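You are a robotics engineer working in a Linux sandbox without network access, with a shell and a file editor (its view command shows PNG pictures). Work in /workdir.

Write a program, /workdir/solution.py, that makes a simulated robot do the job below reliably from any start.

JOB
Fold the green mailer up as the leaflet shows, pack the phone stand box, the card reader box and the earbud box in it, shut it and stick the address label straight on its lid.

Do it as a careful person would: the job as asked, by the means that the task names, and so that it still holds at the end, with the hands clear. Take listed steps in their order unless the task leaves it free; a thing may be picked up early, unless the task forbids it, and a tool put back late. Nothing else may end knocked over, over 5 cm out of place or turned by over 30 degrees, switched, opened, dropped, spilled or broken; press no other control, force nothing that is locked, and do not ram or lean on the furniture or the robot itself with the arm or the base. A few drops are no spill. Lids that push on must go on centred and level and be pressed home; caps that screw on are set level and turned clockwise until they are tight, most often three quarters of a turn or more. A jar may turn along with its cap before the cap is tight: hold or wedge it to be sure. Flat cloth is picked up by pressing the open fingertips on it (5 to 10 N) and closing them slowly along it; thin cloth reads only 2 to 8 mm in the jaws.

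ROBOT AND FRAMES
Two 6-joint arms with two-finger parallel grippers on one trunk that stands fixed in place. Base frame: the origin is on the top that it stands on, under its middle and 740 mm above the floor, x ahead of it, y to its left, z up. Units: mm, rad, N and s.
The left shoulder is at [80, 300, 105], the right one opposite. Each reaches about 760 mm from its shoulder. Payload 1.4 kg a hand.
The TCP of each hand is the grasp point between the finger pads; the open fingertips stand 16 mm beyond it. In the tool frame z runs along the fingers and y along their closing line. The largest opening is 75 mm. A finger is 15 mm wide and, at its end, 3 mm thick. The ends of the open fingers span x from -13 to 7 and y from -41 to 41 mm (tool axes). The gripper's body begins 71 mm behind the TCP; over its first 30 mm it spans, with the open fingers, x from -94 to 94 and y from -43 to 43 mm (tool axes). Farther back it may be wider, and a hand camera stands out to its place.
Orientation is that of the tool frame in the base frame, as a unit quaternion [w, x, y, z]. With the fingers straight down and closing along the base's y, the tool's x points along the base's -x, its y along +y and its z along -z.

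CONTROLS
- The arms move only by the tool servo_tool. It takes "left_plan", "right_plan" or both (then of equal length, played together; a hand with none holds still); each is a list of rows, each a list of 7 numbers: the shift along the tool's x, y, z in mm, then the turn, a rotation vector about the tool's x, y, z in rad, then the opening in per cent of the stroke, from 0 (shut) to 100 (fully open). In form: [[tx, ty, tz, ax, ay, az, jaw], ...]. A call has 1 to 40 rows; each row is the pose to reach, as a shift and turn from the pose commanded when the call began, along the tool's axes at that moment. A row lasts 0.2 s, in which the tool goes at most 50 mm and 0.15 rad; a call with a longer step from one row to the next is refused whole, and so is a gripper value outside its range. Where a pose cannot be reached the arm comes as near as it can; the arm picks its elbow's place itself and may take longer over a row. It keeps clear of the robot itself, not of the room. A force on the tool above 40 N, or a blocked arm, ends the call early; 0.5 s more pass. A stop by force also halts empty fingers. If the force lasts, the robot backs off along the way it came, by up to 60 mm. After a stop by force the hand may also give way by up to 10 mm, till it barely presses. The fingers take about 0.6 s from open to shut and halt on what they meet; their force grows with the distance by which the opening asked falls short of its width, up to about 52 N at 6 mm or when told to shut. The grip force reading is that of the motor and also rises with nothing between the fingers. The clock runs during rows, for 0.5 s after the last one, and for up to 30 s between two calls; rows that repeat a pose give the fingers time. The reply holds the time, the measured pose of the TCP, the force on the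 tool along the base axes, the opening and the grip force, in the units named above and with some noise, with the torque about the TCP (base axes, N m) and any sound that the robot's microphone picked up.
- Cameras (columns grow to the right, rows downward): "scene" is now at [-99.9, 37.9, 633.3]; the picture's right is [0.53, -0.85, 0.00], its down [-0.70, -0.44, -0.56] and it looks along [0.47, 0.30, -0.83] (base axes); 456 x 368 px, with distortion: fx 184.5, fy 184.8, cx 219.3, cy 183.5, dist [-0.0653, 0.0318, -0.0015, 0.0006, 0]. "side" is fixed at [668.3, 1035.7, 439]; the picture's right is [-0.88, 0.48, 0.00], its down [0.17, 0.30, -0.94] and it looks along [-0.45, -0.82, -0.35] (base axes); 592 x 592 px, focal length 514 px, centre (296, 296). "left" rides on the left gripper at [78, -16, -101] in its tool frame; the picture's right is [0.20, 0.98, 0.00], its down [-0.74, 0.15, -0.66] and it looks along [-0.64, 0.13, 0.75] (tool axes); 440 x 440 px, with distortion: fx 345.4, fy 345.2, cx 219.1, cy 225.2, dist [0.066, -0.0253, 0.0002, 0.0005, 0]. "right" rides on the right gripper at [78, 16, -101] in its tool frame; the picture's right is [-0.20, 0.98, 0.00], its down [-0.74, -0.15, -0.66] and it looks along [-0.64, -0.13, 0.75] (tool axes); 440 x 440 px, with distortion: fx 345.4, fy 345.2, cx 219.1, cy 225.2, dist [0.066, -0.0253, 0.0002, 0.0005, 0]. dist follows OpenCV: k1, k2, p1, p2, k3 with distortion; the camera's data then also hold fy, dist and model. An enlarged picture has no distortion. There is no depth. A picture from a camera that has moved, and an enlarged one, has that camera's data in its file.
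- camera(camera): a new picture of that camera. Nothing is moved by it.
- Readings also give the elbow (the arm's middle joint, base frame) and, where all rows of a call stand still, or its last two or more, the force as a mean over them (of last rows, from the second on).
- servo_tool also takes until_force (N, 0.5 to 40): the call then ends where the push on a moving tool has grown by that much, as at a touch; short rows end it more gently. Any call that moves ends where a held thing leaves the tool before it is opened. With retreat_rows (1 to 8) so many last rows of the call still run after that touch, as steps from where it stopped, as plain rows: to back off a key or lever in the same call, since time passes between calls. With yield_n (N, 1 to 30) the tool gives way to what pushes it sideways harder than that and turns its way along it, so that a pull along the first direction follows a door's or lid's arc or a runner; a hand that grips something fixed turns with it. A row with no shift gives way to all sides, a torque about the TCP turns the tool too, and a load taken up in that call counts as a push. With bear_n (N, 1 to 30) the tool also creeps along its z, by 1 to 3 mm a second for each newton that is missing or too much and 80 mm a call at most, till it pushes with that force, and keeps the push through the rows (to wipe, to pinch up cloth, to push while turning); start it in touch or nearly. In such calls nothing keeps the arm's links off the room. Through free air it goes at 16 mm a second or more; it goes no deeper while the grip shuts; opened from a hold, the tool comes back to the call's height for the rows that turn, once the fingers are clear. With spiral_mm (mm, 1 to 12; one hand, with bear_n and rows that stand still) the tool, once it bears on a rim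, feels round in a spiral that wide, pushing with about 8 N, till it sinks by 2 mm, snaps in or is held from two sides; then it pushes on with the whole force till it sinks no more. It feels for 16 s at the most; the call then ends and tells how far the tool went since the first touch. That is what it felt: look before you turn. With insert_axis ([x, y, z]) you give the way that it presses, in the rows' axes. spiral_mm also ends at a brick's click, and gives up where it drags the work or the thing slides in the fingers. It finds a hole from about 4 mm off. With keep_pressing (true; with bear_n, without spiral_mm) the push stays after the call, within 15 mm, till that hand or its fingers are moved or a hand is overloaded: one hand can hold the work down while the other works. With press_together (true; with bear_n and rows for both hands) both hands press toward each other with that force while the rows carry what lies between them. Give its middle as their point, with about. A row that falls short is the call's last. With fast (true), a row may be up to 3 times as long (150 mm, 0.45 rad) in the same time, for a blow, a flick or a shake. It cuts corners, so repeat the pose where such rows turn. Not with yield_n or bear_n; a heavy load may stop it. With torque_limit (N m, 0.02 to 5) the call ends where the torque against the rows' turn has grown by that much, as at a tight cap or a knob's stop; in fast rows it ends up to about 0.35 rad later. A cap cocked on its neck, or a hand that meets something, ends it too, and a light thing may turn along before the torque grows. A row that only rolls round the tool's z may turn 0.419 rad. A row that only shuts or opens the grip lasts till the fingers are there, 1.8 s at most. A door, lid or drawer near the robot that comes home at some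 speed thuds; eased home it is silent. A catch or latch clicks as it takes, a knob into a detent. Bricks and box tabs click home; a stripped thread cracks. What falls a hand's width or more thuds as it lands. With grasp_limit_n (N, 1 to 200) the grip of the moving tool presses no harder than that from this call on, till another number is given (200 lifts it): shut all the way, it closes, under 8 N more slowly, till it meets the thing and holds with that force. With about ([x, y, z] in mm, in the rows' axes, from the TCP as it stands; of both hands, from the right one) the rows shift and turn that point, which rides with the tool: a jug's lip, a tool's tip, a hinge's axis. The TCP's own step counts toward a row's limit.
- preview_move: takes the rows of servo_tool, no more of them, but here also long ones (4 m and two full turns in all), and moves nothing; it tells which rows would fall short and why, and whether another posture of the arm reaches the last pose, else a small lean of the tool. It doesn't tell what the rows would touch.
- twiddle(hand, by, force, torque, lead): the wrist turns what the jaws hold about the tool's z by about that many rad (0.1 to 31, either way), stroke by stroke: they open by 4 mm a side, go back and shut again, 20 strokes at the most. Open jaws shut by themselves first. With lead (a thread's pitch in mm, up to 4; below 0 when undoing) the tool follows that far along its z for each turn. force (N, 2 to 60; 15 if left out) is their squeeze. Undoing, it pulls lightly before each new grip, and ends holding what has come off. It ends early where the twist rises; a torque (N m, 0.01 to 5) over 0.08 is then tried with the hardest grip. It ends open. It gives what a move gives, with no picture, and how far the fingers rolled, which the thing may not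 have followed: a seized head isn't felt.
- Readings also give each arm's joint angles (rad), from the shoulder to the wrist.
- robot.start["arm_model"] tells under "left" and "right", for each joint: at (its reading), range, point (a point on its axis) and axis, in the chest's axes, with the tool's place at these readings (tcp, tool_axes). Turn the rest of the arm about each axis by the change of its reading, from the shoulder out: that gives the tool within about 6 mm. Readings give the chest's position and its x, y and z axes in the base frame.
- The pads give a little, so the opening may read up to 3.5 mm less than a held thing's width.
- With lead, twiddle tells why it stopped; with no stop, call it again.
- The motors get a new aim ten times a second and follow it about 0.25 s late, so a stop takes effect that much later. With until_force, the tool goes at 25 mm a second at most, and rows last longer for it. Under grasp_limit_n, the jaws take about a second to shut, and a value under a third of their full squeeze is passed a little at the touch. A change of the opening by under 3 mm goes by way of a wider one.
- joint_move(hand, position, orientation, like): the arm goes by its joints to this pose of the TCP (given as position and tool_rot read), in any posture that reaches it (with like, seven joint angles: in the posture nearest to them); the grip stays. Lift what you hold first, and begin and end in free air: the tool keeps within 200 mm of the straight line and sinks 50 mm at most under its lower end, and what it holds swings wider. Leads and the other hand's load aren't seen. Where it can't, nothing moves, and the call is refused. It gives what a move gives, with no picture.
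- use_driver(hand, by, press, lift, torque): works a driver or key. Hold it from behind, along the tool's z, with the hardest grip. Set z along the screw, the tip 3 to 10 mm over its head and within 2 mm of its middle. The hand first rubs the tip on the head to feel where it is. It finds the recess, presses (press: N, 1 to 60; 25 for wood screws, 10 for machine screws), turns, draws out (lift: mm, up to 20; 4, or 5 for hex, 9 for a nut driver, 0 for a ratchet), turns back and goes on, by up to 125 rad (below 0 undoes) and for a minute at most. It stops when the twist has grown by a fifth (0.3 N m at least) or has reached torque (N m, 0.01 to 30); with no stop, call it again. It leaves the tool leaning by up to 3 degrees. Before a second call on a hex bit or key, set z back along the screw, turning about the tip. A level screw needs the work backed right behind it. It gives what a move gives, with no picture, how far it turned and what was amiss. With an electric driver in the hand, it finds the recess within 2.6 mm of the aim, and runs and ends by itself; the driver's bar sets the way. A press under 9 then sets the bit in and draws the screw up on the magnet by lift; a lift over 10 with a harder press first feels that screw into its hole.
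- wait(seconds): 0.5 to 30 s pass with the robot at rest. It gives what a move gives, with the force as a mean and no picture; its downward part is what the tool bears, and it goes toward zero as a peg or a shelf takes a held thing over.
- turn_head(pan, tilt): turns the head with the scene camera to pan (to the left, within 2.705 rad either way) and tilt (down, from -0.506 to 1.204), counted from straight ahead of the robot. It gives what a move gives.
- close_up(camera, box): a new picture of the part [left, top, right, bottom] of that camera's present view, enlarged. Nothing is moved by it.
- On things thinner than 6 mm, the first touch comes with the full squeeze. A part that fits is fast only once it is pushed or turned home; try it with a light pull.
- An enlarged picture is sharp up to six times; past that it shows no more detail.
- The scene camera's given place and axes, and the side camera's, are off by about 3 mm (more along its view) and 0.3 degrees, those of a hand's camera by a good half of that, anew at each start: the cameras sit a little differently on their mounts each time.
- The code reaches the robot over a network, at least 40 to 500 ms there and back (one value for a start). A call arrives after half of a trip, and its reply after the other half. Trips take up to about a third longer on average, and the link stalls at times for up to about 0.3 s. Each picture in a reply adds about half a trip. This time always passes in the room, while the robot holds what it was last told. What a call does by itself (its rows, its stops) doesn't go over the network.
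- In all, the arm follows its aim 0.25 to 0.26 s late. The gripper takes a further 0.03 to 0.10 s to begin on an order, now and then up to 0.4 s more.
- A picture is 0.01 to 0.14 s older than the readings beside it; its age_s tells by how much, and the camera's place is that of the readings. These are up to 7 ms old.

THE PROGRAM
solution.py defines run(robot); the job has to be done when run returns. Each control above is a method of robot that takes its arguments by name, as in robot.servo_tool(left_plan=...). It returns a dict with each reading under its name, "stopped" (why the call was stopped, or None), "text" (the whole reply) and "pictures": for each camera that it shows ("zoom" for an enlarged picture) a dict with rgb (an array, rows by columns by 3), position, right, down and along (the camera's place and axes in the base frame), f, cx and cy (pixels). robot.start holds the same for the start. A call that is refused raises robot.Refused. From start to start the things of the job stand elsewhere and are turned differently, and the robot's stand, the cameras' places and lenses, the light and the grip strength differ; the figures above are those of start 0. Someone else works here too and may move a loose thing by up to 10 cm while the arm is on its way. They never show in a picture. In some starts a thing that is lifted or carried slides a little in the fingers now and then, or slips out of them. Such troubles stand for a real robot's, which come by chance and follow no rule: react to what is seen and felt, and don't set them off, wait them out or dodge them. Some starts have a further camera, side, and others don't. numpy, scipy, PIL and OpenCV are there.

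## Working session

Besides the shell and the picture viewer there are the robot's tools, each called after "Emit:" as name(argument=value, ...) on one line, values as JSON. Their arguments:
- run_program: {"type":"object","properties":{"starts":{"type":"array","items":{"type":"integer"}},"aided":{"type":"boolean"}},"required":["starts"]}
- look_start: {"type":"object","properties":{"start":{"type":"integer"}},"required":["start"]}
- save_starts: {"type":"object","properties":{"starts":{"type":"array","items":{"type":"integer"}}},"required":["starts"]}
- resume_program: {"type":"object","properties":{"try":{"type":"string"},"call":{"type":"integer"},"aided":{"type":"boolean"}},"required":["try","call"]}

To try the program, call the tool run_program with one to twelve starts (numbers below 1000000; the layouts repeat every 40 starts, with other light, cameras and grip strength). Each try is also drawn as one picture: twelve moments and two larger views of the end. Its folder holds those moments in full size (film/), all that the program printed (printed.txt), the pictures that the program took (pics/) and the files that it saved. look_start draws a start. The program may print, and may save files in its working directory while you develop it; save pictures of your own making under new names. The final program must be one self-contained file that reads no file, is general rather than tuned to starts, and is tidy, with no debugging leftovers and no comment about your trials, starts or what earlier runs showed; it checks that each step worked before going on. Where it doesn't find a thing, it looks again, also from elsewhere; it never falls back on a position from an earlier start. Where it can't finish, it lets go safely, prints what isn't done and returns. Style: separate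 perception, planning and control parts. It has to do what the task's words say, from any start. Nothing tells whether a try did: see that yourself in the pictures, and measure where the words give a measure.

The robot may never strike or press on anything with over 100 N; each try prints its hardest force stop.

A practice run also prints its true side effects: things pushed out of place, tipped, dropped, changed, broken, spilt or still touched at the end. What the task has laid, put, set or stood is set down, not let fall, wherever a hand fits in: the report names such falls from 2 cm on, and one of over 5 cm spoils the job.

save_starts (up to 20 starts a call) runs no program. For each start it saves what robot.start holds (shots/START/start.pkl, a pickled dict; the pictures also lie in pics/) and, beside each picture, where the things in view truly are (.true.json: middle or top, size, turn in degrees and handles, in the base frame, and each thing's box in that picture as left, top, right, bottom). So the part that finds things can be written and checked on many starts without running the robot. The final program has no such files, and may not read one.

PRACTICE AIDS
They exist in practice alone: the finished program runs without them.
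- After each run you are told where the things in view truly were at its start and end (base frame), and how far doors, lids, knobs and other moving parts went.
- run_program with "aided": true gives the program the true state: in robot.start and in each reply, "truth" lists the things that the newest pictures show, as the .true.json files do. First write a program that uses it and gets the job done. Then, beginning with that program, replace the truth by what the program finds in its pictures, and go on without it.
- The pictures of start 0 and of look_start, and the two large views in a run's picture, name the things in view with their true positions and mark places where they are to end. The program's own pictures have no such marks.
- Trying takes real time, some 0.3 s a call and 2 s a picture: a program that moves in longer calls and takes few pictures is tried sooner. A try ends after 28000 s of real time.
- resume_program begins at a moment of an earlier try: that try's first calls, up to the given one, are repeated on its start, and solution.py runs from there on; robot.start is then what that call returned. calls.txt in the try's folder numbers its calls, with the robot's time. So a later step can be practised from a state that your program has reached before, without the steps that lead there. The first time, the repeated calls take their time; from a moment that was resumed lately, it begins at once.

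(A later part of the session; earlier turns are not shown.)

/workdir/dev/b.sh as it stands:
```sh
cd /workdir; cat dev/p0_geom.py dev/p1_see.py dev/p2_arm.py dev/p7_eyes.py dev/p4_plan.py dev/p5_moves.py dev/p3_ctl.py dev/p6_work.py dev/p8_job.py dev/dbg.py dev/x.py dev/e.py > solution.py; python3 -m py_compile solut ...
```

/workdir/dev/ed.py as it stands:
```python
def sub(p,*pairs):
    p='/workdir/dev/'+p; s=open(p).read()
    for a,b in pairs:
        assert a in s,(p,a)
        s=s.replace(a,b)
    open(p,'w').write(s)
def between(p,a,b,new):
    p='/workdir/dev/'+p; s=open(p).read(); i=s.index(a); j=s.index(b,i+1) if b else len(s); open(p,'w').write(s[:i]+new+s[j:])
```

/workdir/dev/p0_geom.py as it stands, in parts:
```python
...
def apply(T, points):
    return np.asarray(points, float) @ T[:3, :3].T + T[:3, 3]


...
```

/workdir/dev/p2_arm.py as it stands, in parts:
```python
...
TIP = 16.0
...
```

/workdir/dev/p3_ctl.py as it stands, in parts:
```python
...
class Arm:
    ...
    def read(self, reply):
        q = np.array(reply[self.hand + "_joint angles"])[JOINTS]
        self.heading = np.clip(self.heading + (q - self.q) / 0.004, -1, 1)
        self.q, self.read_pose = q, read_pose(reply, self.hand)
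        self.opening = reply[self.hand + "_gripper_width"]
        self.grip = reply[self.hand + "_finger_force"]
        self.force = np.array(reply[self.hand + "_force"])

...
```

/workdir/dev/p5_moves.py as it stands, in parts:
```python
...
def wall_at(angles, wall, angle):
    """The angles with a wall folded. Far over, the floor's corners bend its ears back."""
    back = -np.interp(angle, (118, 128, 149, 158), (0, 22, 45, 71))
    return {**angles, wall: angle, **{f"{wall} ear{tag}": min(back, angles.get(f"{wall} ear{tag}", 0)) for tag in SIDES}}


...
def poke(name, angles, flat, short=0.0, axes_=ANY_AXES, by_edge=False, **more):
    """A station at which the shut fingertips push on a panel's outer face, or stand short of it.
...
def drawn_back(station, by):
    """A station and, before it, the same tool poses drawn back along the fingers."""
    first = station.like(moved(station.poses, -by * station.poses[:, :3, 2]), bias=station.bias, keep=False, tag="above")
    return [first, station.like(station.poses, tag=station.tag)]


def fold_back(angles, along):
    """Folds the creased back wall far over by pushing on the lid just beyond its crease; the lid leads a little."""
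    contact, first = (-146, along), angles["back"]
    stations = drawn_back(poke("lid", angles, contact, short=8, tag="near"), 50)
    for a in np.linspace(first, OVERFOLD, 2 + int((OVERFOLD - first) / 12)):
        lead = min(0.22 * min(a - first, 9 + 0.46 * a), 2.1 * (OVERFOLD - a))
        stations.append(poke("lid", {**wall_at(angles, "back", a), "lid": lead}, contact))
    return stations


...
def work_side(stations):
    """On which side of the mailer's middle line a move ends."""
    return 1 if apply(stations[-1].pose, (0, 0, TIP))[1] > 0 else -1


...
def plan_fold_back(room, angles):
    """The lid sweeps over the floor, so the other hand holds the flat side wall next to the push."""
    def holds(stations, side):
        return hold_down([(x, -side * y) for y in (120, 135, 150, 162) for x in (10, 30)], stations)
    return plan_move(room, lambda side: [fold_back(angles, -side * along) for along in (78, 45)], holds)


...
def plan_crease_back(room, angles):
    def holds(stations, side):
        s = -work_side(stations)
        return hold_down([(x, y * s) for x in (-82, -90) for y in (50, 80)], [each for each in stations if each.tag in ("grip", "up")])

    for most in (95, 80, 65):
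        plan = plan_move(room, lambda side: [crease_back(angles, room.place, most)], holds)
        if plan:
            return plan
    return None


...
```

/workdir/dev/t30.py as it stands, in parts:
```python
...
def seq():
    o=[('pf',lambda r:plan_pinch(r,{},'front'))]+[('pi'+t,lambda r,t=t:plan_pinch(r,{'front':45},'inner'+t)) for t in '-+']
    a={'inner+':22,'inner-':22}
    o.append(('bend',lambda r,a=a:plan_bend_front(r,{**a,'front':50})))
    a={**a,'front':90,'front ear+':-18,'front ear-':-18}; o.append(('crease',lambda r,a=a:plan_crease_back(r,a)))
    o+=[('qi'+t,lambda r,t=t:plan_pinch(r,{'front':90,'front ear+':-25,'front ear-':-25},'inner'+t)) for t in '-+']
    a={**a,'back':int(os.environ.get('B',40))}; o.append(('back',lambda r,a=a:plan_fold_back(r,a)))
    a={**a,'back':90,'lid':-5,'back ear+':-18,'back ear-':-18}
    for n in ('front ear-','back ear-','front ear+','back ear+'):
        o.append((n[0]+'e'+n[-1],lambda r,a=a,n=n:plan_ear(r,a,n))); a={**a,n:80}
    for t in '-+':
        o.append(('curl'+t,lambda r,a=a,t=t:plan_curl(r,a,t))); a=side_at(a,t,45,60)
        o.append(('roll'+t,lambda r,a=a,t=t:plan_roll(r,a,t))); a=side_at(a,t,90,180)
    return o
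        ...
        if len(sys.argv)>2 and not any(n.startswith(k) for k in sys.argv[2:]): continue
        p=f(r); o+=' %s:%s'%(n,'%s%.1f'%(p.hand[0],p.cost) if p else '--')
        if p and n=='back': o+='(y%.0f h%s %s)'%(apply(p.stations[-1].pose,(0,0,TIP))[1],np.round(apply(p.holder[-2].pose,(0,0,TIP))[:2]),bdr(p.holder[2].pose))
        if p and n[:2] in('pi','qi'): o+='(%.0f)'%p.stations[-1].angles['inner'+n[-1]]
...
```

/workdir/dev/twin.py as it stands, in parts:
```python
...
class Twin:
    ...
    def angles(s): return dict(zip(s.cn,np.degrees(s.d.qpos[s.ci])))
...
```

```bash
cd /workdir/dev; python3 - <<'E'
from ed import *
sub('p5_moves.py',('(x, -side * y) for y in (120','(x, work_side(stations) * y) for y in (120'),('fold_back(angles, -side * along) for along in (78, 45)','fold_back(angles, along) for along in (-78, 78)'))
s=open('t30.py').read()
s=s.replace("a={**a,'back':90,'lid':-5,'back ear+':-18,'back ear-':-18}","a={**a,'back':90,'lid':0,'back ear+':-25,'back ear-':-25}").replace("'front ear+':-18,'front ear-':-18","'front ear+':-25,'front ear-':-25")
s=s.replace("o+='(y%.0f h%s %s)'%(apply(p.stations[-1].pose,(0,0,TIP))[1],np.round(apply(p.holder[-2].pose,(0,0,TIP))[:2]),bdr(p.holder[2].pose))","o+='(y%.0f)'%apply(p.stations[-1].pose,(0,0,TIP))[1]")
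s=s.replace("if p else '--')","if p else '--') if p else ''")
open('t30.py','w').write(s)
E
export MALLOC_TRIM_THRESHOLD_=1000000000 MALLOC_MMAP_THRESHOLD_=1000000000
B=45 timeout 560 python3 t30.py "[(x,y,a) for a in (45,135) for x in (260,320,380) for y in (-120,0,120)]+[(x,y,180) for x in (260,320,380) for y in (0,)]" pi ben crease back fe be curl roll > /tmp/a.txt & B=45 timeout 560 python3 t30.py "[(x,y,a) for a in (90,) for x in (260,320,380) for y in (-120,0,120)]+[(x,y,a) for a in (0,180) for x in (260,320,380) for y in (120,)]+[(x,0,0) for x in (260,320,380)]" pi ben crease back fe be curl roll; wait; cat /tmp/a.txt
```

```text
(260, -120, 90)  pi-:r0.6(58) pi+:l1.2(41) bend:r0.2(153) fe+:l1.5 curl+:r1.7 12s
(260, 0, 90)  pi-:r0.9(58) back:r1.5(y-79) fe+:l1.9 curl-:l0.6 10s
(260, 120, 90)  pi-:l0.5(58) pi+:r1.4(41) bend:l0.4(149) back:r1.7(y-79) curl+:r1.6 16s
(320, -120, 90)  pi-:r1.0(58) pi+:l0.6(58) bend:r0.2(153) fe+:l1.2 curl+:r1.8 7s
(320, 0, 90)  pi+:r0.9(58) fe+:l1.6 be+:r2.3 8s
(320, 120, 90)  pi+:r0.6(58) bend:l0.3(149) back:r2.0(y77) be+:r1.7 curl+:r1.4 16s
(380, -120, 90)  pi+:l0.8(58) bend:r0.2(153) fe+:l1.1 be+:r2.5 8s
(380, 0, 90)  pi+:r0.8(58) back:r1.3(y77) fe+:l1.7 be+:r1.9 15s
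(380, 120, 90)  pi+:r0.8(58) bend:l0.3(149) back:r1.1(y77) be+:r1.6 15s
(260, 120, 0)  pi-:l0.6(58) pi+:l0.8(41) bend:l0.2(153) fe-:r1.6 be-:r1.5 fe+:l1.5 curl-:r0.6 curl+:l1.9 11s
(320, 120, 0)  pi-:l0.6(58) pi+:l0.5(58) bend:l1.0(145) crease:r0.3(65) fe-:r1.8 be-:r1.4 fe+:l1.7 be+:l1.4 curl-:r0.5 curl+:l1.4 12s
(380, 120, 0)  pi-:l0.8(58) pi+:l0.5(58) crease:r2.7(95) back:l1.1(y-79) fe-:r2.0 be-:r1.4 fe+:l2.1 be+:l1.4 curl-:r0.5 curl+:l1.4 17s
(260, 120, 180)  pi-:l0.4(58) pi+:l0.5(58) bend:r0.5(149) crease:r2.2(65) fe-:l2.5 be-:l2.3 curl+:r1.5 12s
(320, 120, 180)  pi-:l0.4(58) pi+:l0.6(58) bend:r0.5(145) fe-:l1.5 be-:l2.6 curl-:l0.7 roll-:l1.6 curl+:r1.4 10s
(380, 120, 180)  pi-:l0.4(58) pi+:l0.8(58) bend:r1.9(145) fe-:l1.5 be-:l2.8 curl-:l0.8 roll-:l1.3 curl+:r1.4 8s
(260, 0, 0)  pi-:r0.7(58) pi+:l0.7(58) bend:l0.3(153) fe-:r1.5 be-:r1.6 fe+:l1.5 be+:l1.6 curl-:r0.5 curl+:l0.5 12s
(320, 0, 0)  pi-:r0.7(58) pi+:l0.7(58) crease:r0.7(95) fe-:r1.7 be-:r1.5 fe+:l1.8 be+:l1.5 curl-:r1.1 curl+:l1.1 9s
(380, 0, 0)  pi-:r0.7(58) pi+:l0.7(58) crease:l0.4(80) back:r1.3(y79) fe-:r1.9 be-:r1.4 fe+:l1.9 be+:l1.5 curl-:r0.7 curl+:l0.7 15s
(260, -120, 45)  pi-:r0.5(58) pi+:l1.3(33) bend:l0.5(153) crease:l2.5(80) fe-:r2.3 be-:r1.7 fe+:l1.4 curl+:l1.4 roll+:l1.6 14s
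(260, 0, 45)  pi-:r0.5(58) pi+:r0.5(58) bend:l0.3(153) crease:l0.6(65) fe-:r2.2 be-:r1.6 10s
(260, 120, 45)  pi-:r0.5(58) bend:l0.2(153) be-:r1.6 curl-:r1.3 7s
(320, -120, 45)  pi-:r0.5(58) pi+:r0.5(58) bend:l0.4(153) crease:l2.7(80) fe-:r2.4 fe+:l1.3 be+:l2.1 curl+:l1.5 10s
(320, 0, 45)  pi-:r0.5(58) pi+:r0.6(58) bend:l0.2(153) crease:l0.7(80) be-:r1.4 fe+:l1.7 curl+:l0.7 8s
(320, 120, 45)  pi-:r0.6(58) bend:l0.2(153) crease:l1.6(80) be-:r1.3 fe+:l2.2 curl-:r0.9 6s
(380, -120, 45)  pi-:r0.6(58) pi+:r0.5(58) bend:l0.4(153) crease:l0.6(65) fe-:r2.4 fe+:l1.4 be+:r2.4 curl+:l1.5 12s
(380, 0, 45)  pi-:r0.7(58) pi+:r0.6(58) bend:l0.2(153) crease:l1.6(80) back:r1.6(y79) fe+:l1.6 be+:l2.0 curl+:l0.8 roll+:l1.3 18s
(380, 120, 45)  pi+:l0.8(41) bend:l0.2(153) crease:l0.5(65) back:r1.1(y79) 13s
(260, -120, 135)  pi-:l0.5(58) bend:r0.2(153) fe-:l1.2 curl-:l0.5 roll-:l1.3 7s
(260, 0, 135)  pi-:l0.4(58) pi+:l0.5(58) bend:r0.2(153) fe-:l1.1 roll-:l1.0 9s
(260, 120, 135)  pi-:l0.4(58) pi+:l0.7(58) bend:r0.3(153) fe-:l1.1 fe+:l1.6 15s
(320, -120, 135)  pi-:l0.7(58) bend:r0.2(153) fe-:l1.3 roll-:l1.2 10s
(320, 0, 135)  pi-:l0.4(58) pi+:l0.6(58) bend:r0.2(153) fe-:l1.1 roll-:l0.8 10s
(320, 120, 135)  pi-:l0.4(58) pi+:l0.4(58) bend:r0.3(153) back:r1.5(y78) fe-:l1.2 curl+:r1.8 17s
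(380, -120, 135)  pi+:r0.8(41) bend:r0.4(153) fe-:l1.4 curl-:l0.7 roll-:l1.4 9s
(380, 0, 135)  pi-:l0.7(58) pi+:l0.6(58) bend:r0.2(153) fe-:l1.3 10s
(380, 120, 135)  pi-:l0.6(58) pi+:l0.4(58) bend:r0.4(153) back:r1.5(y78) fe-:l1.3 fe+:l2.3 curl+:r1.6 16s
(260, 0, 180)  pi-:l0.8(58) pi+:r0.8(58) bend:r0.6(149) fe-:l1.8 be-:l2.3 fe+:r1.8 be+:r2.3 curl-:l1.5 11s
(320, 0, 180)  pi-:l0.7(58) pi+:r0.7(58) bend:r0.9(145) fe-:l1.7 be-:l2.6 fe+:r2.1 curl-:l1.2 9s
(380, 0, 180)  pi-:l0.7(58) pi+:r0.8(58) fe-:l1.6 be-:l2.7 curl-:l1.1 curl+:r1.4 8s
```

```bash
cd /workdir/dev; python3 - <<'E'
from ed import *
sub('p5_moves.py',('(x, work_side(stations) * y) for y in (120','(x, -side * y) for y in (120'),('fold_back(angles, along) for along in (-78, 78)','fold_back(angles, -side * along, reach) for along in (78, 45) for reach in (115, 146)'),('for most in (95, 80, 65)','for most in (104, 96, 88, 80)'),
('def fold_back(angles, along):','def fold_back(angles, along, reach):'),('''    contact, first = (-146, along), angles["back"]
    stations = drawn_back(poke("lid",''','''    contact, first, name = (-reach, along), angles["back"], "lid" if reach > 128 else "back"
    stations = drawn_back(poke(name,'''),('poke("lid", {**wall_at(angles, "back", a), "lid": lead}','poke(name, {**wall_at(angles, "back", a), "lid": lead * (name == "lid")}'))
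s=open('t30.py').read().replace("o+='(y%.0f)'%apply(p.stations[-1].pose,(0,0,TIP))[1]","o+='(y%.0f %s %s)'%(apply(p.stations[-1].pose,(0,0,TIP))[1],p.stations[-1].touch[0],bdr(p.stations[1].pose))"); open('t30.py','w').write(s)
E
export MALLOC_TRIM_THRESHOLD_=1000000000 MALLOC_MMAP_THRESHOLD_=1000000000
B=53 timeout 560 python3 t30.py "[(x,y,a) for a in (10,) for x in (305,325,345) for y in (0,40)]" ben crease back  > /tmp/a.txt & B=53 timeout 560 python3 t30.py "[(x,y,a) for a in (0,20) for x in (305,335) for y in (20,)]+[(325,70,0),(345,70,0)]"  ben crease back ; wait; cat /tmp/a.txt;  DBG=1 python3 t30.py "[(310,0,180)]" roll- curl+| cut -c1-200
```

```text
(305, 20, 0)  bend:l0.2(145) crease:r0.6(96) back:r1.4(y46 back (0,25,72)) 13s
(335, 20, 0)  crease:r1.1(88) back:r0.9(y46 lid (0,25,54)) 10s
(305, 20, 20)  bend:l0.2(153) crease:l2.6(96) back:l1.1(y-79 lid (-31,25,-90)) 7s
(335, 20, 20)  bend:l0.2(153) crease:r1.1(80) back:l0.9(y-46 lid (-16,25,-72)) 14s
(325, 70, 0)  bend:l1.1(145) crease:r2.7(96) back:r1.0(y46 lid (16,25,90)) 8s
(345, 70, 0)  crease:r2.6(96) back:r0.9(y46 lid (16,25,72)) 12s
(305, 0, 10)  bend:l0.2(153) crease:r0.9(96) back:l1.1(y-79 lid (-16,25,-72)) 13s
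(305, 40, 10)  bend:l0.3(153) crease:l1.0(96) back:l1.2(y-79 back (-16,25,-90)) 5s
(325, 0, 10)  bend:l0.3(153) crease:r0.9(80) back:l0.9(y-46 lid (-16,25,-72)) 13s
(325, 40, 10)  bend:l0.3(153) crease:r0.6(80) back:l1.0(y-79 lid (-16,25,-72)) 13s
(345, 0, 10)  bend:l0.3(149) crease:r0.6(80) back:l0.8(y-46 lid (-16,25,-72)) 9s
(345, 40, 10)  bend:l0.1(145) crease:r0.7(80) back:l0.9(y-79 lid (-16,25,-72)) 12s
   left actor at 0: J6:27(0)
   left actor ok 0.5 (119,32,106)->(180,66,180)
   right actor at 0: reach:27(0)
   right actor at 0: reach:27(0)
   right holder at 0: tuck:168(-2) J6:884(0) other:512(-6) lid:176(-2) J4:367(0) reach:459(0) wing+:146(-7) back:23(-12) front:209(-0) back ear+:21(-5) front ear+:92(-3) table/pole:53(-23) inner+:10(-
   left actor at 0: reach:725(0) table/pole:1(-33)
   right actor ok 0.2 (180,51,-144)->(180,51,-144)
   left holder at 0: tuck:184(-4) other:508(-0) J6:885(0) lid:198(-2) wing+:4(-32) J4:366(0) reach:456(0) back:21(-14) wing-:138(-11) outer-:65(-3) front:120(-0) top-:46(-1) inner-:52(-7) table/pole:6
(310, 0, 180)  12s
```

```bash
cd /workdir; wc -l dev/*.py; cat dev/e.py; cat dev/b.sh
```

```text
    35 dev/dbg.py
    19 dev/e.py
    18 dev/e_main.py
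     8 dev/ed.py
    28 dev/lay.py
    64 dev/lib.py
   128 dev/lib0.py
    25 dev/lib2.py
    12 dev/mont.py
   163 dev/p0_geom.py
   288 dev/p1_see.py
   173 dev/p1_v1.py
   136 dev/p2_arm.py
    86 dev/p2_old.py
   177 dev/p3_ctl.py
   342 dev/p4_plan.py
   384 dev/p5_moves.py
   252 dev/p5_old.py
   286 dev/p5_v2.py
   198 dev/p6_v2.py
   343 dev/p6_work.py
   287 dev/p7_eyes.py
   131 dev/p8_job.py
    30 dev/t1.py
    11 dev/t10.py
    13 dev/t11.py
    11 dev/t12.py
     7 dev/t13.py
    15 dev/t14.py
    12 dev/t15.py
    19 dev/t2.py
    11 dev/t20.py
    11 dev/t21.py
     8 dev/t22.py
    18 dev/t23.py
    18 dev/t24.py
    43 dev/t25.py
    19 dev/t3.py
    26 dev/t30.py
     5 dev/t31.py
    19 dev/t32.py
    35 dev/t33.py
    16 dev/t4.py
    38 dev/t5.py
    40 dev/t6.py
    16 dev/t7.py
    13 dev/t8.py
    11 dev/t9.py
    10 dev/tw.py
   214 dev/twin.py
    85 dev/x.py
  4357 total
def main(robot):
    c=X.get(robot,1); W=flat_pose(322,70,np.radians(10))
    if 'TW' in globals():
        c.eyes.belief.put('mailer',np.r_[322,70,.17,np.zeros(len(CARD_SHAPE.creases))],np.full(3+len(CARD_SHAPE.creases),.01)); c.expect({'front':50,'inner+':22,'inner-':22})
        for h in HANDS: c.eyes.belief.put(h,0*Kinematics.SPREAD,Kinematics.SPREAD*.01)
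        c.eyes.recall(c.eyes.belief); X.look_round=X.look; c.done+=['survey','pf','slide','pi+','pi-']
    c.do('survey',c.survey)
    for n in ITEMS:
        if n in c.room.things: c.do('park '+n[:4],c.park,n,[blend(c.room.place,W,t) for t in (0,.5,1)])
    c.do('pf',c.lift,'front',45,tries=4)
    c.do('slide',c.move_mailer,W)
    for t in '-+': c.do('pi'+t,c.lift,'inner'+t,20,tries=3)
    c.do('bend',c.stand_front)
    c.do('slide2',c.move_mailer,W,10)
    c.do('crease',c.lift_back)
    c.do('back',c.stand_back)
    for n in ('front ear-','back ear-','front ear+','back ear+'): c.do(n,c.turn_ear,n)
    for t in '-+':
        c.do('curl'+t,c.curl,t); c.do('roll'+t,c.lock_side,t,tries=1)
cd /workdir; cat dev/p0_geom.py dev/p1_see.py dev/p2_arm.py dev/p7_eyes.py dev/p4_plan.py dev/p5_moves.py dev/p3_ctl.py dev/p6_work.py dev/p8_job.py dev/dbg.py dev/x.py dev/e.py > solution.py; python3 -m py_compile solution.py
```

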